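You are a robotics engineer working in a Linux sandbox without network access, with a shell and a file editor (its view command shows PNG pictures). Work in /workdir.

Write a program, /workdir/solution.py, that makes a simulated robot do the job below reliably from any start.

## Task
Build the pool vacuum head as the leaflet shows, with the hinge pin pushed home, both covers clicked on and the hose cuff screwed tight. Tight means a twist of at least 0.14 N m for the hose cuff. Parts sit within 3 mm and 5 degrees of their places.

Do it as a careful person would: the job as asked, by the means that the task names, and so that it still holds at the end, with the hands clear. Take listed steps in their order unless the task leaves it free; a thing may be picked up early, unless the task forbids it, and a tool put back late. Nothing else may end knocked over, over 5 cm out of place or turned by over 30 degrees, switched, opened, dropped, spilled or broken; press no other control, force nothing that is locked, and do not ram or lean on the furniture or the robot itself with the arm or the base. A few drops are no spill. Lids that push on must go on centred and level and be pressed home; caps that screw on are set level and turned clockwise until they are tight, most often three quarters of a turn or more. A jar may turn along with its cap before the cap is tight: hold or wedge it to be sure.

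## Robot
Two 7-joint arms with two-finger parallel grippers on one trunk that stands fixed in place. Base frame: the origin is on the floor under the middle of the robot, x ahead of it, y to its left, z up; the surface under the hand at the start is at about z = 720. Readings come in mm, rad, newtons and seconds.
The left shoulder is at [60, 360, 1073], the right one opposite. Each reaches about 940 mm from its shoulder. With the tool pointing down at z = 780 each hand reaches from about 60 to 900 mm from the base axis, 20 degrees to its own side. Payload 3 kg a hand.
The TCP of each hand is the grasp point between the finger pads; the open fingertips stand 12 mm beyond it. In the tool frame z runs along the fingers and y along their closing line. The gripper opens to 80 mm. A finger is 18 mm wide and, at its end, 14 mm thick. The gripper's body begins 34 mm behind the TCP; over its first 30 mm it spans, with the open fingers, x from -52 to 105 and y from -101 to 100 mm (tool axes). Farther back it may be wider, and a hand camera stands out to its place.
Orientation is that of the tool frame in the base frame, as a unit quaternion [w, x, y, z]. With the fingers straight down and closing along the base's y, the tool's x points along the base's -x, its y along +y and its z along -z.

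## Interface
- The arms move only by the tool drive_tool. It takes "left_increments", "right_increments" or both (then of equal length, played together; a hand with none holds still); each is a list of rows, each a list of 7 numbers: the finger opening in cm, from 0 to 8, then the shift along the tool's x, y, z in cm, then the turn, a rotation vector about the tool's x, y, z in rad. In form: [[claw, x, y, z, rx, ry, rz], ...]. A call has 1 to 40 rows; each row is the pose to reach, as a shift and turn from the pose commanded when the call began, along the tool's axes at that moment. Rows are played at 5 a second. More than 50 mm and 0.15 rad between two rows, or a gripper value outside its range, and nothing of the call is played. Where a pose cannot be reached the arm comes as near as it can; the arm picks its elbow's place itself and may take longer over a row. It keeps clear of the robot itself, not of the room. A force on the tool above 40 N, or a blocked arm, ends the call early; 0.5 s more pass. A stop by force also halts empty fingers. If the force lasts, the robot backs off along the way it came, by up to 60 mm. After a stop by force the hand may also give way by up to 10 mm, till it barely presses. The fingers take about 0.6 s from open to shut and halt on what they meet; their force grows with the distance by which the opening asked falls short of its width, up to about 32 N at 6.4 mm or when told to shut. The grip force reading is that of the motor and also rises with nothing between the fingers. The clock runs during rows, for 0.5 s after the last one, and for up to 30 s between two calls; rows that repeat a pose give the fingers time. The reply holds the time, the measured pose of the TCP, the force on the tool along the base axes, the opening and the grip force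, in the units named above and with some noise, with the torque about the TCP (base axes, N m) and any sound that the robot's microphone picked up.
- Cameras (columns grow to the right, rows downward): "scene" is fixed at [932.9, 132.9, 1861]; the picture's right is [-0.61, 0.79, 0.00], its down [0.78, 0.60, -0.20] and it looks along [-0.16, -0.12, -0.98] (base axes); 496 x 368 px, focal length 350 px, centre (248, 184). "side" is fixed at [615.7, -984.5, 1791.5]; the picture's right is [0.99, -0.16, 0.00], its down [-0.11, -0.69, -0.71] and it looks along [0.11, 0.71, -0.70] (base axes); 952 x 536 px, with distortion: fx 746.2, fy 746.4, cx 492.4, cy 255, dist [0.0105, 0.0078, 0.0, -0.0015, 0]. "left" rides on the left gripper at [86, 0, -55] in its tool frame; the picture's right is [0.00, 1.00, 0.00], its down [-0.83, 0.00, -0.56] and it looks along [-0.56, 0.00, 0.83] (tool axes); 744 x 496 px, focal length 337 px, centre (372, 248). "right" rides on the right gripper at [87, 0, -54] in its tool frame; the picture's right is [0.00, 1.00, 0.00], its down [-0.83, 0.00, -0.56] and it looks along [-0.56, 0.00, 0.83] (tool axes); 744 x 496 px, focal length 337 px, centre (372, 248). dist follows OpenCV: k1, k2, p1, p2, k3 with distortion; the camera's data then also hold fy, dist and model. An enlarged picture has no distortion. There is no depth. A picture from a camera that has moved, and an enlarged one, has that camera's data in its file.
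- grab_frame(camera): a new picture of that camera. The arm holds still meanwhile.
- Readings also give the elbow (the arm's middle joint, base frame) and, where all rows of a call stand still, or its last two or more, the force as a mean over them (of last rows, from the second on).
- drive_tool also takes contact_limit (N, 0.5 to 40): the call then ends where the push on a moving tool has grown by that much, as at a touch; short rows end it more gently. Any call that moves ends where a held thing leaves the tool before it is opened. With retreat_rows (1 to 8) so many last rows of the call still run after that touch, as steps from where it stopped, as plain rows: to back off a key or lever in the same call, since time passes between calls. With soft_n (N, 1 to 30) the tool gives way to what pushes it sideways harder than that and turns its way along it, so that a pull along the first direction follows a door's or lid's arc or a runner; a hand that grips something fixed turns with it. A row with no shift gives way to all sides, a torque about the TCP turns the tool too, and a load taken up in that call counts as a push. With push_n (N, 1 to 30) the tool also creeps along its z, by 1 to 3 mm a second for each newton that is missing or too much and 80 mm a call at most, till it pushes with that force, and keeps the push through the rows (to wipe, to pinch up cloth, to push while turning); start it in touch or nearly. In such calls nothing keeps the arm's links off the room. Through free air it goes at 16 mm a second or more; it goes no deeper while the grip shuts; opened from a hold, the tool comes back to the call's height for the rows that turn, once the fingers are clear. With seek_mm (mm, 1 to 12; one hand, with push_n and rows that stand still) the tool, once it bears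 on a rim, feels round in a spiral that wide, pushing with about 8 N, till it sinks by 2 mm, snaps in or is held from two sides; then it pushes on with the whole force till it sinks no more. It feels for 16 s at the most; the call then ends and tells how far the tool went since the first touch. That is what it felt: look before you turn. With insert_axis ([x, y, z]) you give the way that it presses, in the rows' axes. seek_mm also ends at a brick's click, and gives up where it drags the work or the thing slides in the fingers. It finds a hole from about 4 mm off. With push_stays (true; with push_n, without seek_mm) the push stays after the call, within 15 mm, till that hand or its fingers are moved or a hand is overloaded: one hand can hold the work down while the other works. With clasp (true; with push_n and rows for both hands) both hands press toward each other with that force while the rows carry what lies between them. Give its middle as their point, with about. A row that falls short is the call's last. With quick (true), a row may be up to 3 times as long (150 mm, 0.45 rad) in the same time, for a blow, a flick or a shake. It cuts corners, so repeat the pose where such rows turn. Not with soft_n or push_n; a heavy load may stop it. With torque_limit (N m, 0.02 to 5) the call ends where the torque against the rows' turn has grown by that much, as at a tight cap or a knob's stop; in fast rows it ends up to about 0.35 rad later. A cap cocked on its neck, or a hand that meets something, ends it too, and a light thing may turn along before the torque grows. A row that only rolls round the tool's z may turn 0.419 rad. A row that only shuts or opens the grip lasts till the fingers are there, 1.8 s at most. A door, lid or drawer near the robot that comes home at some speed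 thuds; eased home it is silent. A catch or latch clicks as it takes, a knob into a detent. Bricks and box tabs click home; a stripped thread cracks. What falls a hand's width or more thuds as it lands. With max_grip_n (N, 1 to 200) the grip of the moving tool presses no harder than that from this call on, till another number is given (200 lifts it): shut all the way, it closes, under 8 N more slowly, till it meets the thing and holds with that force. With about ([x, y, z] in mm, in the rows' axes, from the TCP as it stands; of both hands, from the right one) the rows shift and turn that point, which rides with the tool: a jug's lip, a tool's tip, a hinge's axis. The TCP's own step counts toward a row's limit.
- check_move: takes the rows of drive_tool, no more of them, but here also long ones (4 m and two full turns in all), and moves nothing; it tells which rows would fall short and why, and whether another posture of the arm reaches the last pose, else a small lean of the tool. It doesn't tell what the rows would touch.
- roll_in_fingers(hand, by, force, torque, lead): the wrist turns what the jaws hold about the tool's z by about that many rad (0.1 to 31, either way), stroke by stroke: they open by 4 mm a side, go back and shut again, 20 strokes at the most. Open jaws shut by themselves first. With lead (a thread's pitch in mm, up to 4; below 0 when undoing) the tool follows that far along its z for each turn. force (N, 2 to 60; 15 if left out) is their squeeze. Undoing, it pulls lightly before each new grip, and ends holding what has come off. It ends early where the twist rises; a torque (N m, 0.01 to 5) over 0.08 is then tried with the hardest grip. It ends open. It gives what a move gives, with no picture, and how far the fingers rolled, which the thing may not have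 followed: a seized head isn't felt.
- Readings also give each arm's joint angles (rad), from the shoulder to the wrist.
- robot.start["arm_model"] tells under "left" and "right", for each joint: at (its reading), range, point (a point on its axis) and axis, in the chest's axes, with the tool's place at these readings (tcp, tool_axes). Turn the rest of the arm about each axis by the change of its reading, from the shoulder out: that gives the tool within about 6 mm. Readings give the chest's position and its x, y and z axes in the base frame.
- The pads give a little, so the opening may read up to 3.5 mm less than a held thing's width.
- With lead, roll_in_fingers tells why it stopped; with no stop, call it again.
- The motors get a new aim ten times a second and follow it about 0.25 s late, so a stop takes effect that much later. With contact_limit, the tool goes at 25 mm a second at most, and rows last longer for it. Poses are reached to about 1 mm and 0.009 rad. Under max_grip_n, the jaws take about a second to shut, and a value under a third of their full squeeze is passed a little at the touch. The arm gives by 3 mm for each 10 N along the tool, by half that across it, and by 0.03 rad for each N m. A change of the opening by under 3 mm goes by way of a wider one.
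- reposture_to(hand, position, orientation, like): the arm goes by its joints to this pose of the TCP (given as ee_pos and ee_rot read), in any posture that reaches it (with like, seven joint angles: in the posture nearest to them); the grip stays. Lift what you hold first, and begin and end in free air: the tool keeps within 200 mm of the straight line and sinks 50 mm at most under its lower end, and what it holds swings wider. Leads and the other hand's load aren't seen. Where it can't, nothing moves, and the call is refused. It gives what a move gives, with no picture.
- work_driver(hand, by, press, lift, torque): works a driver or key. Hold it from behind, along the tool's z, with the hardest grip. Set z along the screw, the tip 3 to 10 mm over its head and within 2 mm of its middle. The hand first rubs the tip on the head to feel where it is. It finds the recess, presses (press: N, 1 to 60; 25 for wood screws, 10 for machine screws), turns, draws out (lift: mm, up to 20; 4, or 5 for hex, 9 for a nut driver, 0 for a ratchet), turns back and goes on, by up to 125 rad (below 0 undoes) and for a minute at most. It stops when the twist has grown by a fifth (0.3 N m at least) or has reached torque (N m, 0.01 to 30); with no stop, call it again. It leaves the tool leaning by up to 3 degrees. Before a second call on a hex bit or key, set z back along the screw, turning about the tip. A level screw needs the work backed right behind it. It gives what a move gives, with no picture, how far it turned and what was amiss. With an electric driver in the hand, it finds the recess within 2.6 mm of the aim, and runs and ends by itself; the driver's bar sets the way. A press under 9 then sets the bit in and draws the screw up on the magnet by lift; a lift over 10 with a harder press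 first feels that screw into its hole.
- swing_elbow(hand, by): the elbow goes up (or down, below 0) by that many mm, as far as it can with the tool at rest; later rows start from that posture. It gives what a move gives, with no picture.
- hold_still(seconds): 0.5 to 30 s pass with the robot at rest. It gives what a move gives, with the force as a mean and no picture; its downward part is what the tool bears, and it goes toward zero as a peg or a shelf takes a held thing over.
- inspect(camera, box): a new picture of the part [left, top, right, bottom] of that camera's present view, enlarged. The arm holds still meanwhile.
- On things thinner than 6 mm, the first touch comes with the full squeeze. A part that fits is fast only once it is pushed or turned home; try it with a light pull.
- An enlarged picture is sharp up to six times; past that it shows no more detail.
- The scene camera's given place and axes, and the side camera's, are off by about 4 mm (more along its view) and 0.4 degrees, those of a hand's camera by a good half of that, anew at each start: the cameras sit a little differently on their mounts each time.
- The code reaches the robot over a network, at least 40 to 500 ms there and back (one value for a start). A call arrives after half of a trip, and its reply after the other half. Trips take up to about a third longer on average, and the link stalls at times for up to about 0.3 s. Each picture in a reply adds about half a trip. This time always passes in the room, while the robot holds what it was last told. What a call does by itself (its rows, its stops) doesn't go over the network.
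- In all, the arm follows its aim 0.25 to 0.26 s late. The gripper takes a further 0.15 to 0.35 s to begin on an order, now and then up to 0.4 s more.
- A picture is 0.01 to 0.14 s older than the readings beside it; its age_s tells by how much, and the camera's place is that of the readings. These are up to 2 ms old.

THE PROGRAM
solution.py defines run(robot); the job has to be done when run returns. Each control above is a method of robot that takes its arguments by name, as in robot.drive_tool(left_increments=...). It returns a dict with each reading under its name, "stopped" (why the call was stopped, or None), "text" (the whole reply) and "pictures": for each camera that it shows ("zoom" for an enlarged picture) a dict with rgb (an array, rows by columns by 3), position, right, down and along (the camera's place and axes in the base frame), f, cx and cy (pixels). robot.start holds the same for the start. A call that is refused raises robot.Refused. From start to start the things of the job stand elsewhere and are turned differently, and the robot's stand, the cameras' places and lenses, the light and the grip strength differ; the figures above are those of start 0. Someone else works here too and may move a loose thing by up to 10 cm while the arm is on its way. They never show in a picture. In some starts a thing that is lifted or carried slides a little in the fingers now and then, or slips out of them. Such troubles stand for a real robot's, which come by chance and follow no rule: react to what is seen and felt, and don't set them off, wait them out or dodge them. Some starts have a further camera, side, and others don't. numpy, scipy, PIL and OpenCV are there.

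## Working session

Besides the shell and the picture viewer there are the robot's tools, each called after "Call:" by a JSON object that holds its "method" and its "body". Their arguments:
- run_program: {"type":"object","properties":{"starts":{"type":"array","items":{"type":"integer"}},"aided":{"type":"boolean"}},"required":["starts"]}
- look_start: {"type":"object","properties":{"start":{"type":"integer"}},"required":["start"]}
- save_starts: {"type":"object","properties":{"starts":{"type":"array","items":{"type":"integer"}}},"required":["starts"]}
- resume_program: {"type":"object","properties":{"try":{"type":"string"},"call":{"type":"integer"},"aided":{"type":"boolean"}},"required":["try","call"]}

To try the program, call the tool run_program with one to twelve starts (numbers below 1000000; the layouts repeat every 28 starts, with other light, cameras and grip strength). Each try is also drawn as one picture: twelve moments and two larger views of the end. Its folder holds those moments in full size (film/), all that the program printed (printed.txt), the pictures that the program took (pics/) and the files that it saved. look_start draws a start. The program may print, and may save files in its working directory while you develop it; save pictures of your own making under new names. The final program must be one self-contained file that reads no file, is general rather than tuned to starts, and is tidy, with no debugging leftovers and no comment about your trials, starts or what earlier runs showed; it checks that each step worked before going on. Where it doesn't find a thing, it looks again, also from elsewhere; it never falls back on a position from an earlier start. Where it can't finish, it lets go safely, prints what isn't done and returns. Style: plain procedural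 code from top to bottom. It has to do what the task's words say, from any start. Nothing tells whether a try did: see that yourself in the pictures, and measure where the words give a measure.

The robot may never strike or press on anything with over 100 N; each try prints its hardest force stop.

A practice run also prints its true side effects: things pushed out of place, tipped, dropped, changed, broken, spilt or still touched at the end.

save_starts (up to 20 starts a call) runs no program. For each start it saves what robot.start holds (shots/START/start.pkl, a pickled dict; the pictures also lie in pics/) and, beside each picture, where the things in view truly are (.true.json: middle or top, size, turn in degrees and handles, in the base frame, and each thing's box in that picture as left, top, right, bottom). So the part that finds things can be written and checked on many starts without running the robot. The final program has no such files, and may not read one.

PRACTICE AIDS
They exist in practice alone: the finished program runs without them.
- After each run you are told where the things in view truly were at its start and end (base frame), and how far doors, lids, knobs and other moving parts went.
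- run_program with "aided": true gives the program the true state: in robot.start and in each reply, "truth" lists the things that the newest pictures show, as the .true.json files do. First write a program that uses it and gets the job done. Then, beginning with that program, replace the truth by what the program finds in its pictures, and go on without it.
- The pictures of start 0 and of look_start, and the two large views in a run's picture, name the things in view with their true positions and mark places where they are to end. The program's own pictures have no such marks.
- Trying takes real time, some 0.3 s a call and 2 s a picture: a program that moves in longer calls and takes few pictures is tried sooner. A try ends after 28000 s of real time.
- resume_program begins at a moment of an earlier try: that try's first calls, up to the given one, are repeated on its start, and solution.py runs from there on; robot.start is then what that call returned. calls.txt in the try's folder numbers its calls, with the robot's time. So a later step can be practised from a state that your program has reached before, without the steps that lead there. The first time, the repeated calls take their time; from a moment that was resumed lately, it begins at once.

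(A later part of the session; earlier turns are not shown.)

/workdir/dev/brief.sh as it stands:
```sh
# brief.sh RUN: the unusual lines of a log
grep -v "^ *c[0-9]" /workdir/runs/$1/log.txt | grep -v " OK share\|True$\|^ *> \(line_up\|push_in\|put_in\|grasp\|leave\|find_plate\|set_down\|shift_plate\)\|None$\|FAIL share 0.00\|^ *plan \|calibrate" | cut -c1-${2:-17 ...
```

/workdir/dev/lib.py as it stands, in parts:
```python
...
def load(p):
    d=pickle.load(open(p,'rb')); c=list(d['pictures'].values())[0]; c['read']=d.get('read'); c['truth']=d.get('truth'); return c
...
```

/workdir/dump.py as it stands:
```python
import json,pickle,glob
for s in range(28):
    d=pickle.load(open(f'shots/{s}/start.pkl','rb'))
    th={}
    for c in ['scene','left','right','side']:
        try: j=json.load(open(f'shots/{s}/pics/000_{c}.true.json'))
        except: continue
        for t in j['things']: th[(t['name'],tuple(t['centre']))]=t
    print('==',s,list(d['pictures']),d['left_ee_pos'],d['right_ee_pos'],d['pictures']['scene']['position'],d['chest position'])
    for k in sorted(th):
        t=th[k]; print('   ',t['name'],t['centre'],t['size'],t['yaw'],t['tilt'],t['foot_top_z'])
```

View /workdir/m0.png

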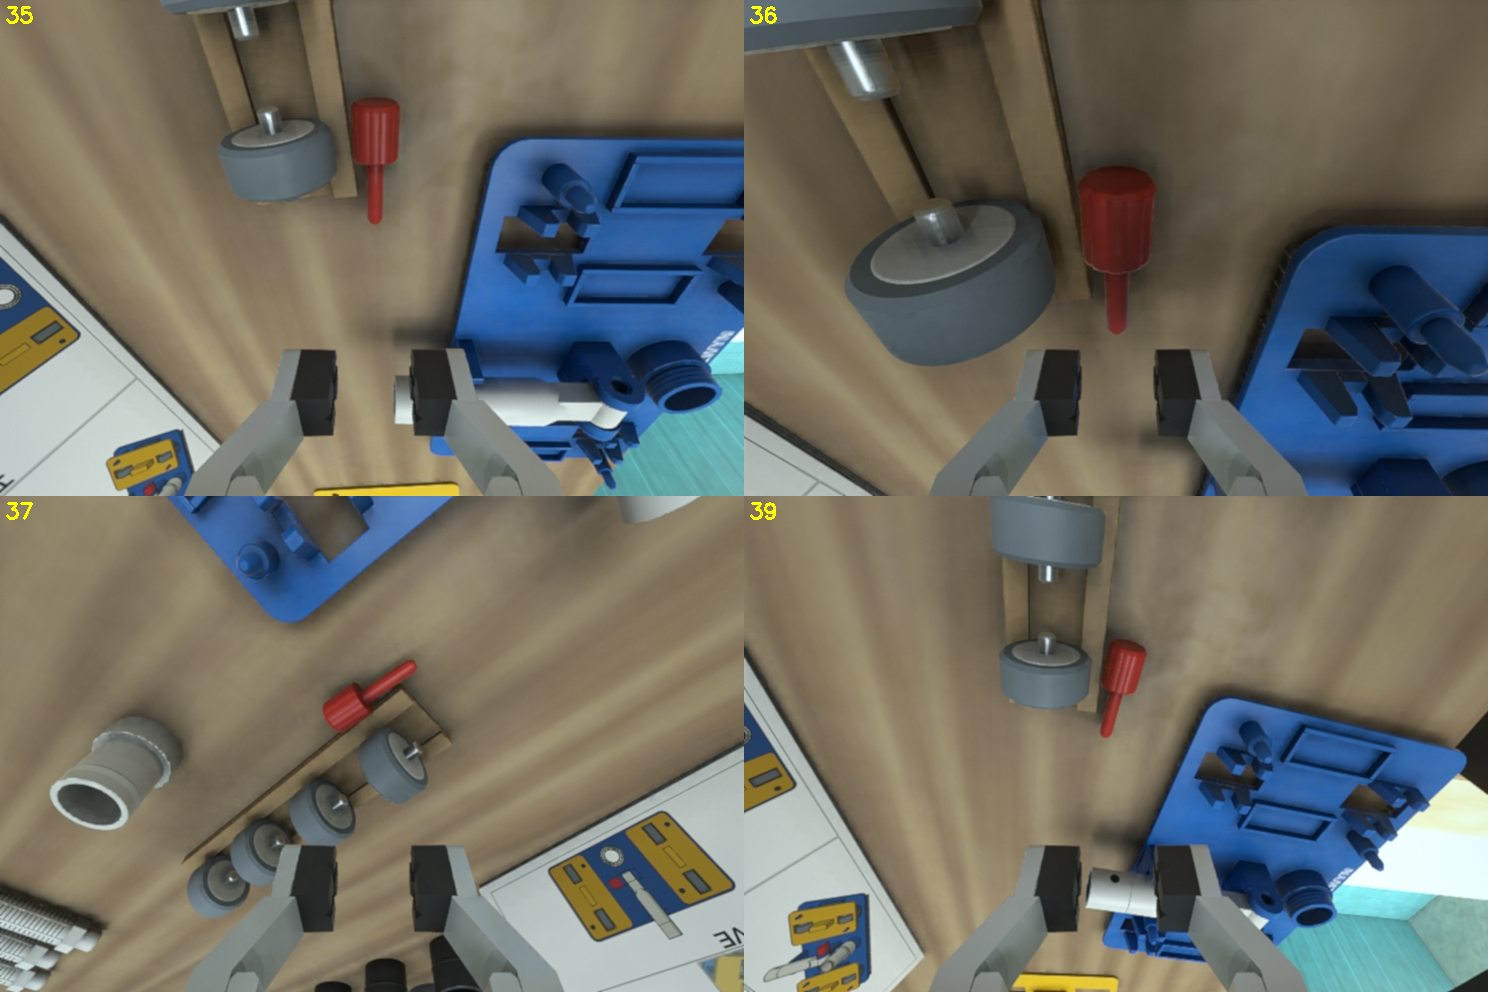

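```bash
cd /workdir && python - <<'E'
import json,glob,numpy as np
for s in (0,1,2,5,10,16):
    fs=glob.glob(f'shots/{s}/pics/*.true.json')+glob.glob(f'shots/{s}/*.true.json')
    seen={}
    for f in fs:
        d=json.load(open(f)); 
        for t in (d if isinstance(d,list) else d.get('things',[])):
            if 'wheel' in t['name'] and 'cover' not in t['name']: seen[t['name']+str(np.round(t.get('centre',t.get('middle'))))]={k:v for k,v in t.items() if k!='box'}
    print(s,len(fs))
    for k,v in seen.items():
        if 'rest' in k or s==5: print('  ',v)
E
sh dev/brief.sh 025_start3 120 | grep -v "inspect\|> survey\|< survey" | head -120
```

```text
0 4
   {'name': 'wheel rest', 'centre': [850.0, -301.0, 725.0], 'size': [240.0, 52.0, 10.0], 'yaw': -77.0, 'tilt': 0, 'foot_top_z': [720.0, 730.0]}
1 4
   {'name': 'wheel rest', 'centre': [866.0, -305.0, 725.0], 'size': [240.0, 52.0, 10.0], 'yaw': -107.0, 'tilt': 0, 'foot_top_z': [720.0, 730.0]}
2 4
5 4
   {'name': 'vacuum head wheel', 'centre': [827.0, -167.0, 748.0], 'size': [38.0, 44.0, 44.0], 'yaw': -88.0, 'tilt': 3, 'foot_top_z': [725.0, 771.0]}
   {'name': 'vacuum head wheel', 'centre': [830.0, -227.0, 748.0], 'size': [38.0, 44.0, 44.0], 'yaw': -88.0, 'tilt': 3, 'foot_top_z': [725.0, 771.0]}
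   {'name': 'vacuum head wheel', 'centre': [830.0, -287.0, 748.0], 'size': [38.0, 44.0, 44.0], 'yaw': -88.0, 'tilt': 3, 'foot_top_z': [725.0, 771.0]}
   {'name': 'vacuum head wheel', 'centre': [834.0, -347.0, 748.0], 'size': [38.0, 44.0, 44.0], 'yaw': -88.0, 'tilt': 3, 'foot_top_z': [725.0, 771.0]}
   {'name': 'wheel rest', 'centre': [830.0, -257.0, 725.0], 'size': [240.0, 52.0, 10.0], 'yaw': -88.0, 'tilt': 0, 'foot_top_z': [720.0, 730.0]}
10 4
   {'name': 'wheel rest', 'centre': [836.0, -280.0, 725.0], 'size': [240.0, 52.0, 10.0], 'yaw': -74.0, 'tilt': 0, 'foot_top_z': [720.0, 730.0]}
16 4
   {'name': 'wheel rest', 'centre': [891.0, -269.0, 725.0], 'size': [240.0, 52.0, 10.0], 'yaw': -115.0, 'tilt': 0, 'foot_top_z': [720.0, 730.0]}
> install ('handle', (0, 0, 46.2), 0, 'real 167 s')
> install ('pin', (0, -19, 46.2), 0, 'real 204 s')
    INJECT drop pin [-35.3 -35.1  20. ]
  < put_in False
  > give_up 
      > find_tumbled pin [ 584.4 -263.7  730.9]
      < find_tumbled True [26, 27, 28] 0.85*/0.85/0.40/0.34/0.55 [ 586.8 -268.1  730.4    0.     0.    32.1] true_err [-
> install ('pin', (0, -19, 46.2), 3, 'real 272 s')
> install ('pin', (0, -19, 46.2), 6, 'real 325 s')
> install ('wheel', (55, 100, 22.6), 0, 'real 366 s')
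    INJECT drop wheel [10.1 -5.1 20. ]
  < put_in False
  > give_up 
      > find_tumbled wheel [ 830.4 -364.5  747.3]
      < find_tumbled True [46, 47, 48] 0.84/0.85/0.84/0.39/0.26/0.84/0.85*/0.29/0.85 [ 829.5 -363.3  749.1    2.8   28.2
> install ('wheel', (55, 100, 22.6), 3, 'real 438 s')
> install ('wheel', (55, -100, 22.6), 0, 'real 479 s')
> install ('wheel', (-55, 100, 22.6), 0, 'real 519 s')
> install ('wheel', (-55, -100, 22.6), 0, 'real 559 s')
> install ('weight', (0, -131, 22), 0, 'real 596 s')
    INJECT drop weight [-10.5 -21.4  20. ]
  < put_in False
  > give_up 
      > find_tumbled weight [629.7 491.8 728.3]
      < find_tumbled True [80, 81, 82] 0.73/0.75*/0.75/0.46/0.45/0.62/0.62/0.67/0.61 [628.5 489.2 730.4  17.6 116.9 119.
> install ('weight', (0, -131, 22), 3, 'real 674 s')
> install ('weight', (0, -69, 22), 0, 'real 712 s')
    < push_in False
    < push_in False
    < push_in False
    < push_in False
    < push_in False
> install ('weight', (0, 69, 22), 0, 'real 823 s')
> install ('weight', (0, 131, 22), 0, 'real 858 s')
  > make_way 
    < shift_plate False
      > find_tumbled weight [659.7 265.1 729. ]
      < find_tumbled True [118, 119, 120] 0.75*/0.44/0.55/0.65/0.72/0.73/0.45/0.48 [660.8 263.5 728.5   0.5  -0.  163.5]
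> install ('weight', (0, 131, 22), 3, 'real 900 s')
> install ('cover', (0, -100, 32.1), 0, 'real 957 s')
> install ('cover', (0, 100, 32.1), 0, 'real 998 s')
> install ('cuff', (-52, 0, 37.2), 0, 'real 1030 s')
    INJECT drop cuff [-12.3  19.3  20. ]
  < put_in False
  > give_up 
      > find_tumbled cuff [947.  260.  736.5]
      < find_tumbled False [146, 147] 0.30/0.23/0.32/0.25/0.33/0.24/0.27/0.33* [925.6 236.8 773.2 -86.2 104.   11.5] tru
      > find_tumbled cuff [947.  200.  736.5]
      < find_tumbled True [148] 0.38/0.46*/0.19/0.28/0.26/0.27/0.32/0.31 [952.9 232.3 753.1 -98.7  13.9  20.8] true_err 
> install ('cuff', (-52, 0, 37.2), 3, 'real 1082 s')
  > make_way 
    < shift_plate False
      p[152] cuff table FAIL share 0.26* col 0.99 moved [-1.7  1.3 -3.8  0.5  1.1  0. ]  true_err [321.9 567.8   6.7]
      p[153] cuff table FAIL share 0.29* col 0.99 moved [-11.2   4.5   0.4   1.8   4.5   0. ]  true_err [313.2 571.    6
      > find_tumbled cuff [947.  260.  736.5]
      < find_tumbled False [154, 155] 0.30*/0.26/0.24/0.28/0.28/0.28/0.28/0.29 [ 942.8  277.4  743.3   28.1  103.1 -113.
      > find_tumbled cuff [947.  200.  736.5]
      < find_tumbled False [156] 0.28/0.29/0.33/0.24/0.22/0.29/0.29/0.34* [934.1 226.8 762.  -82.1  34.6  51.8] true_err
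      > find_tumbled cuff [953.  110.  744.5]
      < find_tumbled False [157] 0.25/0.23/0.33*/0.21/0.23/0.26/0.15/0.25 [936.7 121.2 778.8 143.   -8.7  42.6] true_err
      > find_tumbled cuff [905.  206.  776.5]
      < find_tumbled False [158, 159] 0.16/0.22/0.33*/0.26/0.30/0.22/0.26/0.29 [926.4 257.2 765.4  78.2  96.2 -17. ] tru
      > find_tumbled cuff [551.  374.  728.5]
      > find_tumbled cuff [947.  236.  736.5]
      < find_tumbled False [167, 168] 0.29/0.26/0.27/0.20/0.27/0.31/0.21/0.32* [927.4 233.7 771.  -75.8 108.9  24.3] tru
      > find_tumbled cuff [947.  176.  736.5]
      < find_tumbled False [169] 0.29*/0.28/0.20/0.27/0.25/0.27/0.27/0.21 [941.  255.5 748.9  37.6 105.4 -86. ] true_err
      > find_tumbled cuff [911.  206.  768.5]
      < find_tumbled False [170, 171] 0.17/0.39*/0.26/0.24/0.21/0.15/0.31/0.26 [926.5 261.1 764.9  81.6  87.9 -19.9] tru
      > find_tumbled cuff [953.  116.  744.5]
      < find_tumbled False [172] 0.24/0.32/0.28/0.24/0.18/0.23/0.06/0.33* [ 932.9  114.7  780.1 -159.7   46.8  -52.4] tr
      > find_tumbled cuff [911.  146.  768.5]
      < find_tumbled False [173, 174] 0.24/0.25/0.32*/0.27/0.16/0.25/0.19/0.25 [ 921.2  219.5  781.2 -154.    23.5  -42.
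      > find_tumbled cuff [947.  236.  736.5]
      < find_tumbled False [179, 180] 0.27/0.30/0.22/0.17/0.25/0.21/0.32*/0.26 [947.  215.  746.4 -83.1  17.2  38.1] tru
      > find_tumbled cuff [929.  182.  752.5]
      < find_tumbled False [181, 182] 0.27/0.29/0.26/0.26/0.22/0.17/0.29/0.37* [942.9 219.  749.  -52.2  97.4  93.2] tru
      > find_tumbled cuff [953.  116.  744.5]
      < find_tumbled False [183] 0.28/0.21/0.26/0.35*/0.27/0.11/0.24/0.29 [942.3 117.2 772.3 141.7  -9.1  43.4] true_err
      > find_tumbled cuff [ 641.  -328.   736.5]
      < find_tumbled True [184, 185, 186] 0.81/0.38/0.81*/0.29/0.27/0.24/0.21/0.23 [ 654.2 -318.6  745.7  -87.9  -55.1  
> install ('cuff', (-52, 0, 37.2), 6, 'real 1238 s')
    < push_in False
    < push_in False
    < push_in False
    < push_in False
    < push_in False
    < push_in False
  < put_in False
  > give_up 
      > find_tumbled cuff [ 630.4 -304.7  742.8]
      < find_tumbled True [222, 223, 224] 0.80/0.80/0.32/0.80/0.28/0.24/0.26/0.80/0.81* [ 657.3 -312.3  745.9   76.5  -7
> install ('cuff', (-52, 0, 37.2), 9, 'real 1391 s')
    < push_in False
    < push_in False
    < push_in False
    < push_in False
    < push_in False
    < push_in False
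  < put_in False
  > give_up 
      > find_tumbled cuff [ 631.1 -304.4  742.3]
      < find_tumbled True [262, 263, 264] 0.78/0.79*/0.33/0.35/0.78/0.25/0.25/0.21/0.28 [ 657.8 -312.4  745.9    5.1  -9
> install ('cuff', (-52, 0, 37.2), 12, 'real 1535 s')
    < push_in False
    < push_in False
    < push_in False
    < push_in False
    < push_in False
    < push_in False
  < put_in False
  > give_up 
      > find_tumbled cuff [ 631.4 -305.   742.9]
      < find_tumbled True [302, 303, 304] 0.82/0.82*/0.26/0.81/0.25/0.27/0.18/0.32/0.26 [ 655.7 -320.3  744.6 -114.2   -
> install ('cuff', (-52, 0, 37.2), 15, 'real 1695 s')
    < push_in False
    < push_in False
    < push_in False
    < push_in False
    < push_in False
```

```bash
cd /workdir && sh dev/brief.sh 025_start3 150 | grep -v "inspect\|> survey\|< survey\|push_in False" | tail -n +104 | head -60; grep -n "plan cuff" runs/025_start3/log.txt; awk '/install \(.cuff.*, 6,/{f=1} f{print; n++} n>42{exit}' runs/025_start3/log.txt | cut -c1-200
```

```text
  > give_up 
      > find_tumbled cuff [ 631.1 -304.8  742.8]
      < find_tumbled True [406, 407, 408] 0.77/0.78*/0.78/0.31/0.27/0.28/0.27/0.35/0.22 [ 656.  -317.5  745.8   10.7  -98.6  -41.8] true_err [ 0.2 -0.
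> install ('cuff', (-52, 0, 37.2), 24, 'real 2114 s')
  < put_in False
  > give_up 
      > find_tumbled cuff [ 630.2 -305.2  741.6]
      < find_tumbled True [446, 447, 448] 0.77*/0.77/0.34/0.29/0.75/0.23/0.75/0.23/0.24 [ 656.5 -313.3  745.7 -121.4   18.2  107.9] true_err [-0.5  0.
> install ('cuff', (-52, 0, 37.2), 27, 'real 2273 s')
  < put_in False
  > give_up 
      > find_tumbled cuff [ 630.  -305.4  741.1]
      < find_tumbled True [471, 472, 473] 0.77*/0.78/0.77/0.36/0.33/0.31/0.21/0.27/0.20 [ 653.  -320.8  745.8 -120.    21.   106.1] true_err [-0.5  0.
> install ('cuff', (-52, 0, 37.2), 30, 'real 2413 s')
> screw_tight 
779:    plan cuff [ 718.8 -334.1  748.5] right cost 0.0 grip [  0.   0. -43.   0.   0.   0.]
921:    plan cuff [ 627.1 -312.   742.8] right cost 17.1 grip [  0.   0. -43.   0. -60.   0.]
1091:    plan cuff [ 630.3 -305.6  743. ] right cost 16.7 grip [  0.   0. -43.   0. -60.   0.]
1261:    plan cuff [ 631.1 -305.4  742.9] right cost 19.3 grip [  0.   0. -43.   0. -60.   0.]
1431:    plan cuff [ 629.3 -311.2  741.8] right cost 25.3 grip [  0.   0. -43.   0. -50.   0.]
1602:    plan cuff [ 630.5 -306.6  742.9] left cost 25.6 grip [  0.   0. -43.   0. -40.   0.]
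1728:    plan cuff [ 629.4 -307.   742.7] right cost 17.0 grip [  0.   0. -43.   0. -50.   0.]
1899:    plan cuff [ 630.3 -307.1  742.8] left cost 20.1 grip [  0.   0. -43.   0. -50.   0.]
2073:    plan cuff [ 630.7 -303.6  742.7] left cost 27.8 grip [  0.   0. -43.   0. -40.   0.]
2202:    plan cuff [ 627.6 -309.5  742.8] left cost 20.7 grip [  0.   0. -43.   0. -40.   0.]
> install ('cuff', (-52, 0, 37.2), 6, 'real 1238 s')
  > grasp 
    plan cuff [ 627.1 -312.   742.8] right cost 17.1 grip [  0.   0. -43.   0. -60.   0.]
    c549 t1214 r 17 [612.3, -308.3, 861.4] gap 52.2 F [1.0, 0.3, 0.5] Tz -0.02   
    p[190] cuff table OK share 0.93* col 1.00 moved [ 0.1 -0.  -0.1  0.   0.1  0. ]  true_err [0.2 0.2 0.8]
    c551 t1216 r 4 [613.0, -309.0, 791.0] gap 52.2 F [0.4, 0.2, -0.5] Tz 0.01   
    p[191] cuff table OK share 0.98* col 1.00 moved [ 0.1 -0.   0.  -0.  -0.   0. ]  true_err [0.2 0.2 0.8]
    c553 t1218 r 3 [613.0, -309.0, 791.1] gap 52.2 F [0.2, -0.6, 0.5] Tz -0.03   
    c554 t1222 r 4 [613.5, -308.2, 741.0] gap 52.2 F [0.6, 0.2, -0.2] Tz -0.01 {'contact_limit': 5}  
    c555 t1224 r 4 [613.2, -308.4, 741.0] gap 36.6 F [0.1, -0.9, -0.2] Tz 0.01   
  < grasp True
  > put_in 
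    c556 t1225 r 5 [612.9, -308.5, 756.8] gap 36.6 F [-0.3, 0.2, -0.6] Tz -0.01   
    c557 t1229 r 24 [609.1, -181.3, 839.3] gap 36.6 F [0.0, 0.2, -0.2] Tz -0.01   ['right hand out of reach, approached as far as the arm can: row 13 (row 13: joint 3, 6 at its end (1 is at the should
    c558 t1230 r 12 [608.9, -179.6, 839.2] gap 36.6 F [0.1, -0.4, -0.5] Tz 0.0   ['right hand out of reach, approached as far as the arm can: row 1 (row 1: joint 3, 6 at its end (1 is at the shoulder)
    > line_up 
      p[192] plate table OK share 0.76* col 0.73 moved [-0.4  0.2 -0.1  0.   0.   0.3]  true_err [-0.4  0.3  0.3]
      p[192] cuff right OK share 0.88* col 0.99 moved [ 0.2  0.7  0.2  0.2 -0.1 -0. ]  true_err [-0.2 -0.2  0.8]
      c560 t1232 r 16 [609.1, -177.5, 838.9] gap 36.6 F [0.3, -0.7, -0.3] Tz -0.03 {'contact_limit': 4}  ['right hand out of reach, approached as far as the arm can: row 1 (row 1: joint 3, 6 at its en
      p[193] plate table OK share 0.76* col 0.80 moved [ 0.   0.3 -0.   0.   0.  -0. ]  true_err [-0.4  0.5  0.2]
      p[193] cuff right OK share 0.89* col 0.99 moved [ 0.3  0.7  0.2  0.2 -0.1 -0. ]  true_err [-0.5  0.1  0.7]
      c562 t1234 r 16 [609.1, -175.2, 839.4] gap 36.6 F [-0.2, -0.6, -0.1] Tz 0.04 {'contact_limit': 4}  ['right hand out of reach, approached as far as the arm can: row 1 (row 1: joint 3, 6 at its en
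      p[194] plate table OK share 0.78* col 0.80 moved [-0.   0.1 -0.1  0.   0.  -0. ]  true_err [-0.4  0.6  0.2]
      p[194] cuff right OK share 0.85* col 0.99 moved [ 0.4  0.7  0.2  0.2 -0.1 -0. ]  true_err [-0.3 -0.2  0.2]
      c564 t1236 r 16 [609.0, -173.0, 839.0] gap 36.6 F [0.3, 1.2, -0.1] Tz -0.01 {'contact_limit': 4}  ['right hand out of reach, approached as far as the arm can: row 1 (row 1: joint 3, 6 at its end
      p[195] plate table OK share 0.77* col 0.80 moved [-0.2  0.2 -0.   0.   0.   0. ]  true_err [-0.6  0.7  0.1]
      p[195] cuff right OK share 0.84* col 0.99 moved [ 0.4  0.7  0.2  0.2 -0.   0. ]  true_err [-0.7  0.2  0.9]
      c566 t1238 r 16 [609.0, -170.5, 838.7] gap 36.6 F [0.6, -0.3, 0.0] Tz -0.03 {'contact_limit': 4}  ['right hand out of reach, approached as far as the arm can: row 1 (row 1: joint 3, 6 at its end
    < line_up True
    > push_in 
      c567 t1240 r 22 [607.6, -170.6, 831.6] gap 36.6 F [0.7, 0.4, -0.7] Tz 0.02 {'contact_limit': 4}  ['right hand out of reach, approached as far as the arm can: row 4 (row 4: joint 3, 6 at its end 
      p[196] plate table OK share 0.76* col 0.81 moved [ 0.  -0.3 -0.1  0.   0.   0. ]  true_err [-0.6  0.5  0.1]
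      p[196] cuff right OK share 0.84* col 0.99 moved [ 0.3  0.7  0.2  0.2 -0.   0. ]  true_err [-0.5  0.3  0.5]
    < push_in False
    c569 t1242 r 3 [609.1, -170.0, 838.6] gap 36.6 F [-0.2, 0.0, -0.2] Tz -0.01   
    > line_up 
      p[197] plate table OK share 0.75* col 0.81 moved [ 0.2  0.4 -0.   0.   0.  -0. ]  true_err [-0.3  0.9  0.1]
      p[197] cuff right OK share 0.87* col 0.98 moved [ 0.3  0.7  0.2  0.1 -0.   0. ]  true_err [ 0.3 -0.2  0.7]
      c571 t1244 r 16 [607.1, -165.6, 838.4] gap 36.6 F [-1.6, -1.2, -0.2] Tz -0.01 {'contact_limit': 4}  ['right hand out of reach, approached as far as the arm can: row 1 (row 1: joint 3, 6 at its e
      p[198] plate table OK share 0.74* col 0.82 moved [-0.1 -0.3 -0.   0.   0.   0. ]  true_err [-0.5  0.6  0.1]
      p[198] cuff right OK share 0.88* col 0.98 moved [ 0.4  0.7  0.2  0.2  0.  -0. ]  true_err [-0.   0.2  1. ]
      c573 t1246 r 15 [608.3, -163.5, 838.6] gap 36.6 F [0.0, 1.0, -1.2] Tz -0.02 {'contact_limit': 4}  ['right hand out of reach, approached as far as the arm can: row 1 (row 1: joint 3, 6 at its end
      p[199] plate table OK share 0.78* col 0.80 moved [ 0.1  0.   0.   0.   0.  -0. ]  true_err [-0.4  0.6  0.1]
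```

```bash
cd /workdir && grep -h "out of reach" runs/025_start3/log.txt | sed 's/.*\[.\(right\|left\) hand out/\1 hand out/' | sed 's/row [0-9]*/row N/g' | cut -c1-420 | sort | uniq -c | sort -rn | head -8; grep -c "out of reach" runs/02[3-5]*/log.txt; grep -rn "check_move" dump.txt dump.py dev/*.py runs/*/printed.txt runs/*/calls.txt 2>/dev/null | head -5; python - <<'E'
import pickle,numpy as np
np.set_printoptions(suppress=True,precision=3)
s=pickle.load(open('/workdir/shots/0/start.pkl','rb'))
for h in ('left','right'):
    m=s['arm_model'][h]
    print(h, m if not isinstance(m,dict) else {k:v for k,v in m.items() if k!='joints'})
    for j in m.get('joints',[]): print('  ',j)
E
```

```text
     39 right hand out of reach, approached as far as the arm can: row N (row N: joint 3, 6 at its end (1 is at the shoulder); short by 10.0 mm and 0.087 rad)']
     21 right hand out of reach, approached as far as the arm can: row N (row N: joint 3, 6 at its end (1 is at the shoulder); short by 4.0 mm and 0.017 rad)']
     17 right hand out of reach, approached as far as the arm can: row N (row N: joint 3, 6 at its end (1 is at the shoulder); short by 9.0 mm and 0.087 rad)']
     14 right hand out of reach, approached as far as the arm can: row N (row N: joint 3, 6 at its end (1 is at the shoulder); short by 6.0 mm and 0.052 rad)']
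     10 right hand out of reach, approached as far as the arm can: row N (row N: joint 3, 6 at its end (1 is at the shoulder); short by 12.0 mm and 0.087 rad)']
      9 right hand out of reach, approached as far as the arm can: row N (row N: joint 3, 6 at its end (1 is at the shoulder); short by 9.0 mm and 0.07 rad)']
      9 right hand out of reach, approached as far as the arm can: row N (row N: joint 3, 6 at its end (1 is at the shoulder); short by 11.0 mm and 0.07 rad)']
      6 right hand out of reach, approached as far as the arm can: row N (row N: joint 3, 6 at its end (1 is at the shoulder); short by 8.0 mm and 0.052 rad)']
runs/023_start0/log.txt:0
runs/023_start1/log.txt:0
runs/023_start10/log.txt:0
runs/023_start6/log.txt:0
runs/024_start0/log.txt:0
runs/025_start2/log.txt:56
runs/025_start3/log.txt:193
runs/025_start5/log.txt:1
runs/025_start7/log.txt:0
dev/e5.py:16:    print(robot.check_move(left_increments=[[8,-60,0,0,0,0,0]])['text'])
dev/e5.py:17:    print(robot.check_move(left_increments=[[8,-6,0,0,0,0,0]]))
runs/007_start3/calls.txt:4:4 4.7 s check_move
runs/007_start3/calls.txt:5:5 5.0 s check_move
runs/008_start3/calls.txt:4:4 4.7 s check_move
left {'at': [0.11502, -0.1138, 0.0857, 2.48168, 0.01379, 0.77336, 0.19024], 'range': [[-2.86234, 2.86234], [-1.72788, 1.72788], [-2.86234, 2.86234], [0.10472, 3.03687], [-2.86234, 2.86234], [-0.57596, 3.12414], [-3.64774, 2.07694]], 'point': [[60.0, 360.0, 0.0], [60.0, 360.0, 0.0], [24.3, 364.1, 314.0], [104.7, 347.7, 323.3], [425.8, 284.7, 106.1], [425.8, 284.7, 106.1], [512.2, 268.1, -0.9]], 'axis': [[0.0, 0.0, -1.0], [0.1148, 0.9934, 0.0], [0.1128, -0.013, -0.9935], [0.1988, 0.98, 0.0097], [-0.6859, 0.1321, 0.7156], [0.1891, 0.982, 0.0], [0.0, 0.0, 1.0]], 'slides': [False, False, False, False, False, False, False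], 'tcp': [512.2, 268.1, -100.9], 'tool_axes': [[-1.0, 0.0, 0.0], [0.0, 1.0, 0.0], [0.0, 0.0, -1.0]]}
right {'at': [0.25918, 0.06981, 0.08884, 2.0663, -0.00733, 1.00583, 0.35168], 'range': [[-2.86234, 2.86234], [-1.72788, 1.72788], [-2.86234, 2.86234], [0.10472, 3.03687], [-2.86234, 2.86234], [-0.57596, 3.12414], [-3.64774, 2.07694]], 'point': [[60.0, -360.0, 0.0], [60.0, -360.0, 0.0], [81.3, -354.3, 315.2], [158.7, -326.3, 309.5], [504.8, -199.9, 173.6], [504.8, -199.9, 173.6], [587.4, -169.5, 66.6]], 'axis': [[0.0, 0.0, 1.0], [-0.2563, 0.9666, 0.0], [0.0674, 0.0179, 0.9976], [-0.3409, 0.9401, 0.0062], [0.7929, 0.291, -0.5354], [-0.3446, 0.9388, 0.0], [0.0, 0.0, -1.0]], 'slides': [False, False, False, False, False, False, False], 'tcp': [587.4, -169.5, -33.4], 'tool_axes': [[-1.0, 0.0, 0.0], [0.0, 1.0, 0.0], [0.0, 0.0, -1.0]]}
```

```bash
cd /workdir && grep -n -A3 "short\|reached" runs/007_start3/printed.txt | cut -c1-600 | head -20; sh dev/brief.sh 025_start2 150 | grep -v "inspect\|> survey\|< survey\|push_in False" | head -90; grep "out of reach" runs/025_start2/log.txt runs/025_start5/log.txt | cut -c1-330 | awk 'NR%12==1'
```

```text
15:left hand would fall short: row 1 (row 1: the arm is stretched; short by 198.0 mm and 0.0 rad; no clear posture reaches the last pose from here)
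16-{'stopped': None, 'text': 'every row is in reach', 'every row is in reach': '', 'truth': [{'name': 'vacuum head plate', 'centre': [741.0, 26.0, 749.0], 'size': [300.0, 180.0, 58.0], 'yaw': -89.0, 'tilt': 0, 'foot_top_z': [720.0, 778.0]}, {'name': 'pole handle', 'centre': [648.0, -188.0, 733.0], 'size': [27.0, 139.0, 27.0], 'yaw': -66.0, 'tilt': 0, 'foot_top_z': [720.0, 747.0]}, {'name': 'hinge pin', 'centre': [604.0, -304.0, 730.0], 'size': [59.0, 20.0, 21.0], 'yaw': -64.0, 'tilt': 18, 'foot_top_z': [717.0, 743.0]}, {'name': 'vacuum head wheel', 'centre': [847.0, -189.0, 748.0], 'size': [38
17-right -> [ 649.4 -187.4  826. ] err [-0.07 -0.51 -0.6 ] ang 0.002 None F [-0.4, 0.2, 0.0] T [0.0, -0.01, 0.0] gap 50.1 0.1 []
18-right -> [ 649.4 -187.4  736. ] err [0.33 0.29 1.5 ] ang 0.0028 None F [-1.0, 0.2, 4.2] T [-0.18, -0.07, -0.01] gap 50.0 0.1 []
> install ('handle', (0, 0, 46.2), 0, 'real 163 s')
> install ('pin', (0, -19, 46.2), 0, 'real 197 s')
    INJECT drop pin [-3.9 12.6 20. ]
  < put_in False
  > give_up 
      > find_tumbled pin [ 589.2 -363.5  730.2]
      < find_tumbled True [30, 31, 32] 0.22/0.91*/0.91 [ 584.1 -342.8  743.8   20.3  115.9  116.6] true_err [ 0.  -0.8  0.3] 13s
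> install ('pin', (0, -19, 46.2), 3, 'real 271 s')
      p[39] plate table FAIL share 0.27/0.33* col 0.46 moved [ 3.  -4.2  0.   0.  -0.   1.6]  true_err [ 2.1 -3.7  0.1]
    < line_up False
  < put_in False
  > give_up 
      p[40] wheel table FAIL share 1.00* col 0.00 moved [-0.2 -1.7  0.  -0.   0.  -0.4]  true_err [ 0.5 -2.6 -1. ]
      > find_tumbled pin [ 629.6 -349.6  822.7]
      < find_tumbled True [45, 46, 47] 0.03/0.94/0.94* [ 630.2 -349.7  743.3   81.9   45.1   46. ] true_err [ 0.2 -0.8 -0.2] 19s
      p[48] wheel table FAIL share 0.73* col 0.00 moved [-1.7  1.1 -0.   0.  -0.  -0.1]  true_err [-1.2  0.5 -1. ]
> install ('pin', (0, -19, 46.2), 6, 'real 412 s')
  > make_way 
> install ('pin', (0, -19, 46.2), 9, 'real 446 s')
  > make_way 
    < shift_plate False
      > find_tumbled pin [ 660.5 -320.3  729.7]
      < find_tumbled True [58, 59, 60] 0.80*/0.79/0.36/0.80/0.38 [ 666.3 -321.   729.2    0.1    0.6   68.5] true_err [ 0.2  0.  -0.8] 12s
> install ('pin', (0, -19, 46.2), 12, 'real 487 s')
> install ('pin', (0, -19, 46.2), 15, 'real 562 s')
  < shift_plate False
> install ('pin', (0, -19, 46.2), 18, 'real 589 s')
> install ('wheel', (55, 100, 22.6), 0, 'real 618 s')
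    INJECT drop wheel [ 31.6 -40.2  20. ]
  < put_in False
  > give_up 
      > find_tumbled wheel [ 811.4 -217.9  746.8]
      < find_tumbled True [83, 84, 85] 0.83/0.83/0.83/0.83/0.24/0.28/0.83*/0.22/0.26 [ 810.2 -218.6  748.1   -2.2   30.5    8.5] true_err [ 0.2 -0.6  
> install ('wheel', (55, 100, 22.6), 3, 'real 692 s')
> install ('wheel', (55, -100, 22.6), 0, 'real 731 s')
> install ('wheel', (-55, 100, 22.6), 0, 'real 765 s')
> install ('wheel', (-55, -100, 22.6), 0, 'real 804 s')
> install ('weight', (0, -131, 22), 0, 'real 842 s')
    INJECT drop weight [-7.9 -6.6 20. ]
  < put_in False
  > give_up 
      > find_tumbled weight [617.7 450.2 727.6]
      < find_tumbled True [117, 118, 119] 0.81/0.81*/0.55/0.57/0.65/0.51/0.80 [ 618.2  450.4  727.7 -179.3   -5.9    1.1] true_err [-0.8 -0.6 -0.3] 15
> install ('weight', (0, -131, 22), 3, 'real 909 s')
> install ('weight', (0, -69, 22), 0, 'real 962 s')
> install ('weight', (0, 69, 22), 0, 'real 994 s')
> install ('weight', (0, 131, 22), 0, 'real 1020 s')
> install ('cover', (0, -100, 32.1), 0, 'real 1061 s')
> install ('cover', (0, 100, 32.1), 0, 'real 1092 s')
> install ('cuff', (-52, 0, 37.2), 0, 'real 1116 s')
    INJECT drop cuff [ 32.9 -41.4  20. ]
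  < put_in False
  > give_up 
      > find_tumbled cuff [ 947.  -160.   735.8]
      < find_tumbled False [169] 0.42/0.32/0.17/0.43*/0.30/0.34/0.27/0.22 [ 954.2 -130.8  758.5   59.3 -115.9   68.1] true_err [334.8  99.2   4.1] 4s
      > find_tumbled cuff [551.  542.  727.8]
      > find_tumbled cuff [953.  140.  751.8]
      < find_tumbled False [173] 0.24/0.27/0.21/0.29/0.30*/0.27/0.17/0.18 [921.6  94.9 803.6 144.8 -31.3  47.1] true_err [317.3 335.7  41.1] 4s
      > find_tumbled cuff [947.   -4.  743.8]
      < find_tumbled False [174] 0.20/0.24/0.23/0.30/0.16/0.31*/0.15/0.28 [938.8  31.1 780.5 163.2 -22.8  53.6] true_err [337.7 280.8  16.1] 7s
      > find_tumbled cuff [ 623.  -256.   727.8]
      < find_tumbled True [175, 176, 177] 0.77/0.29/0.28/0.77/0.19/0.77/0.77*/0.27 [ 645.5 -255.7  744.8 -103.9  -48.4   92.9] true_err [ 0.7 -0.8 -0.
> install ('cuff', (-52, 0, 37.2), 3, 'real 1183 s')
  < put_in False
  > give_up 
      > find_tumbled cuff [ 630.5 -259.8  742.1]
      < find_tumbled True [213, 214, 215] 0.79*/0.79/0.23/0.35/0.26/0.79/0.24/0.19/0.29 [ 658.2 -257.1  744.6 -132.2   -6.1  118.2] true_err [ 0.4 -0.
> install ('cuff', (-52, 0, 37.2), 6, 'real 1335 s')
    > find_tumbled cuff [ 630.6 -257.4  741.5]
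    < find_tumbled True [223, 224, 225] 0.77/0.77*/0.31/0.25/0.77/0.30/0.33/0.77/0.20 [ 658.1 -257.3  744.7  114.2  -34.6 -101.5] true_err [ 0.3 -0.7 
  < grasp False
> install ('cuff', (-52, 0, 37.2), 9, 'real 1374 s')
    > find_tumbled cuff [ 630.9 -257.5  741.6]
    < find_tumbled True [233, 234, 235] 0.82*/0.82/0.16/0.24/0.38/0.28/0.22/0.30/0.26 [ 658.8 -257.8  746.6  114.6  -35.2 -101.6] true_err [ 1.  -1.  
  < grasp False
> install ('cuff', (-52, 0, 37.2), 12, 'real 1409 s')
    > find_tumbled cuff [ 631.1 -257.1  743.2]
    < find_tumbled True [243, 244, 245] 0.83/0.83*/0.40/0.24/0.49/0.25/0.25/0.28/0.27 [ 658.9 -257.8  746.1   25.8  -94.3  -22.7] true_err [ 1.1 -0.8 
  < grasp False
> install ('cuff', (-52, 0, 37.2), 15, 'real 1444 s')
    > find_tumbled cuff [ 630.9 -257.5  742.8]
    < find_tumbled True [253, 254, 255] 0.77/0.78/0.34/0.32/0.77*/0.77/0.20/0.21/0.29 [ 658.2 -257.2  744.6   67.8  -77.3  -59.8] true_err [ 0.3 -0.6 
  < grasp False
> install ('cuff', (-52, 0, 37.2), 18, 'real 1484 s')
  > make_way 
    < shift_plate False
      > find_tumbled cuff [ 674.2 -260.3  753. ]
      < find_tumbled True [263, 264, 265] 0.86/0.87*/0.30/0.42/0.33/0.88/0.34/0.31/0.34 [ 674.8 -258.8  719.8    0.2    0.  -144.2] true_err [ 0.7 -0.
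> install ('cuff', (-52, 0, 37.2), 21, 'real 1519 s')
> screw_tight 
runs/025_start2/log.txt:  c36 t107 r 15 [703.0, 12.9, 862.8] gap 79.7 F [0.2, 1.1, 0.3] Tz -0.01   ['right hand out of reach, approached as far as the arm can: row 12 (row 12: the arm is stretched; short by 6.0 mm and 0.105 rad)']
runs/025_start2/log.txt:      c583 t1206 l 3 [608.8, -13.7, 813.6] gap 36.5 F [0.7, -0.1, 0.3] Tz 0.0 {'contact_limit': 4}  ['left hand out of reach, approached as far as the arm can: row 1 (row 1: joint 6 at its end (1 is at the shoulder); short by 5.0 mm and 0.017 rad)']
runs/025_start2/log.txt:      c612 t1236 l 3 [609.4, -14.5, 811.2] gap 36.5 F [0.2, 0.6, -0.2] Tz 0.02 {'contact_limit': 4}  ['left hand out of reach, approached as far as the arm can: row 1 (row 1: joint 6 at its end (1 is at the shoulder); short by 3.0 mm and 0.017 rad)']
runs/025_start2/log.txt:    c683 t1388 r 23 [621.2, -245.2, 864.0] gap 51.7 F [-0.1, 0.3, -0.3] Tz 0.02   ['right hand out of reach, approached as far as the arm can: row 20 (row 20: joint 3, 6 at its end (1 is at the shoulder); short by 5.0 mm and 0.035 rad)']
runs/025_start2/log.txt:      c723 t1457 r 19 [616.3, -262.4, 834.7] gap 51.9 F [0.5, 0.3, 0.0] Tz 0.0   ['right hand out of reach, approached as far as the arm can: row 1 (row 1: joint 1, 3 at its end (1 is at the shoulder); short by 3.0 mm and 0.052 rad)']
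```

```bash
cd /workdir && awk '/install \(.pin.*, 3,/{f=1} f{print; n++} n>75{exit}' runs/025_start2/log.txt | grep -v "table OK\|share 0.00" | cut -c1-200
```

```text
> install ('pin', (0, -19, 46.2), 3, 'real 271 s')
  > grasp 
    plan pin [ 584.  -342.8  749.3] left cost 30.9 grip [  0.   -6.2  -6.9  31.3 -31.3  86. ]
    c100 t237 l 24 [610.4, -172.9, 894.4] gap 34.6 F [-0.2, 0.2, 0.0] Tz 0.01   
    c101 t242 l 22 [578.0, -339.0, 870.4] gap 34.6 F [-0.1, -0.1, -0.6] Tz 0.02   
    c103 t244 l 4 [576.5, -338.6, 800.9] gap 34.6 F [-0.9, 0.6, 0.3] Tz 0.0   
    c105 t246 l 3 [577.4, -338.1, 800.6] gap 34.6 F [0.7, -0.2, 0.5] Tz 0.0   
    c106 t250 l 4 [576.7, -339.7, 735.7] gap 34.6 F [-0.1, -0.1, 0.8] Tz 0.0 {'contact_limit': 5}  
    c107 t252 l 4 [576.7, -339.7, 735.7] gap 20.1 F [-1.0, 0.6, -0.7] Tz -0.01   
  < grasp True
  > put_in 
    c108 t253 l 5 [577.6, -339.1, 752.9] gap 20.1 F [0.0, 0.4, -0.2] Tz 0.01   
    c109 t259 l 24 [671.2, -53.7, 822.5] gap 20.1 F [-0.3, -0.1, 0.4] Tz -0.02   
    c110 t260 l 5 [679.4, -27.4, 792.5] gap 20.1 F [-0.5, 0.0, 0.5] Tz -0.01   
    > line_up 
      p[38] pin left OK share 0.94* col 0.66 moved [-0.1 -0.  -0.5  0.  -0.   0.1]  true_err [-0.9 -0.7  0.4]
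      c112 t263 l 3 [678.2, -27.7, 772.7] gap 20.1 F [-0.7, -0.5, 0.5] Tz -0.01 {'contact_limit': 4}  
      p[39] plate table FAIL share 0.27/0.33* col 0.46 moved [ 3.  -4.2  0.   0.  -0.   1.6]  true_err [ 2.1 -3.7  0.1]
    < line_up False
  < put_in False
  > give_up 
    c114 t266 l 5 [678.8, -28.2, 789.5] gap 20.1 F [-0.1, 0.1, -0.5] Tz 0.03   
    > survey 
      c115 t270 l 21 [640.7, 260.3, 1010.0] gap 20.1 F [-0.1, -0.1, 0.2] Tz 0.02   
      c117 t274 r 10 [638.6, -261.1, 1010.5] gap 34.8 F [-0.1, -0.1, 0.0] Tz -0.02   
      p[40] wheel table FAIL share 1.00* col 0.00 moved [-0.2 -1.7  0.  -0.   0.  -0.4]  true_err [ 0.5 -2.6 -1. ]
      > find_plate 
      < find_plate None
      > inspect 
        c119 t285 r 10 [451.7, -419.6, 1001.2] gap 34.8 F [-0.3, 0.0, 0.3] Tz -0.01   
        c120 t289 l 17 [674.1, 59.6, 921.4] gap 19.8 F [-0.5, 0.4, 1.0] Tz 0.03   
        c122 t292 l 12 [650.4, 48.4, 922.3] gap 19.8 F [-0.5, 0.6, 0.1] Tz 0.03   
        c124 t296 l 13 [651.1, 24.3, 922.1] gap 19.8 F [-0.1, -0.1, 0.5] Tz 0.01   
        p[42, 43, 44] handle plate OK share 0.77* col 1.00 moved [ 0.  -0.   0.3 -0.2  0.1 -0. ] place [ 0.3  0.5 46.2] true_err [-1.2 -0.4  0.2]
      < inspect None
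    < survey lacking [] weight[633 361 728] cuff[ 699 -254  748] wheel[ 825 -274  747] wheel[ 853 -392  746] wheel[ 836 -333  747] weight[629 308 728] cover[815 284 730] wheel[ 811 -215  747] weight[6
    > set_down 
      c126 t299 l 5 [651.3, 25.6, 938.6] gap 19.8 F [0.4, 0.4, -0.1] Tz 0.01   
      c127 t305 l 24 [637.8, -177.4, 841.4] gap 19.8 F [0.9, -0.2, 0.2] Tz 0.03   
      c128 t310 l 25 [623.8, -345.6, 811.2] gap 19.8 F [-0.2, -0.1, -0.3] Tz 0.02   ['left hand out of reach, approached as far as the arm can: row 22 (row 22: the arm is stretched; short by 25.0 mm a
      c129 t311 l 4 [623.5, -345.4, 809.1] gap 19.8 F [0.0, 0.4, -0.1] Tz 0.02 {'contact_limit': 4}  ['left hand out of reach, approached as far as the arm can: row 1 (row 1: the arm is stretched; sho
      c130 t313 l 4 [623.6, -345.4, 809.2] gap 35.0 F [0.8, -0.1, -0.4] Tz 0.02   
      c131 t315 l 6 [622.2, -344.9, 853.3] gap 35.0 F [-0.2, -0.8, -0.2] Tz -0.01   
      > find_tumbled pin [ 629.6 -349.6  822.7]
        c132 t320 l 24 [513.6, 140.0, 945.3] gap 35.0 F [0.1, 0.4, 0.6] Tz -0.03   
        c133 t324 l 17 [448.3, 419.6, 1000.2] gap 35.0 F [-0.8, -0.3, 0.3] Tz 0.04   
        c134 t326 r 8 [628.8, -353.3, 942.8] gap 34.8 F [-0.1, 0.4, -0.1] Tz 0.02   
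        c136 t330 r 13 [630.5, -351.2, 943.2] gap 34.8 F [0.0, -0.9, 0.6] Tz 0.01   
        c138 t334 r 13 [632.2, -348.8, 943.7] gap 34.8 F [0.3, 0.7, -0.1] Tz 0.01   
      < find_tumbled True [45, 46, 47] 0.03/0.94/0.94* [ 630.2 -349.7  743.3   81.9   45.1   46. ] true_err [ 0.2 -0.8 -0.2] 19s
    < set_down None
    > survey 
      c140 t339 l 10 [640.4, 260.9, 1008.3] gap 35.0 F [1.0, -0.5, -0.6] Tz 0.04   
      c142 t344 r 17 [640.1, -260.0, 1009.4] gap 34.8 F [0.0, 0.5, -0.1] Tz -0.03   
```

```bash
cd /workdir && python dev/show.py 025_start2 37 38 39 40
```

```text
(no output)
```

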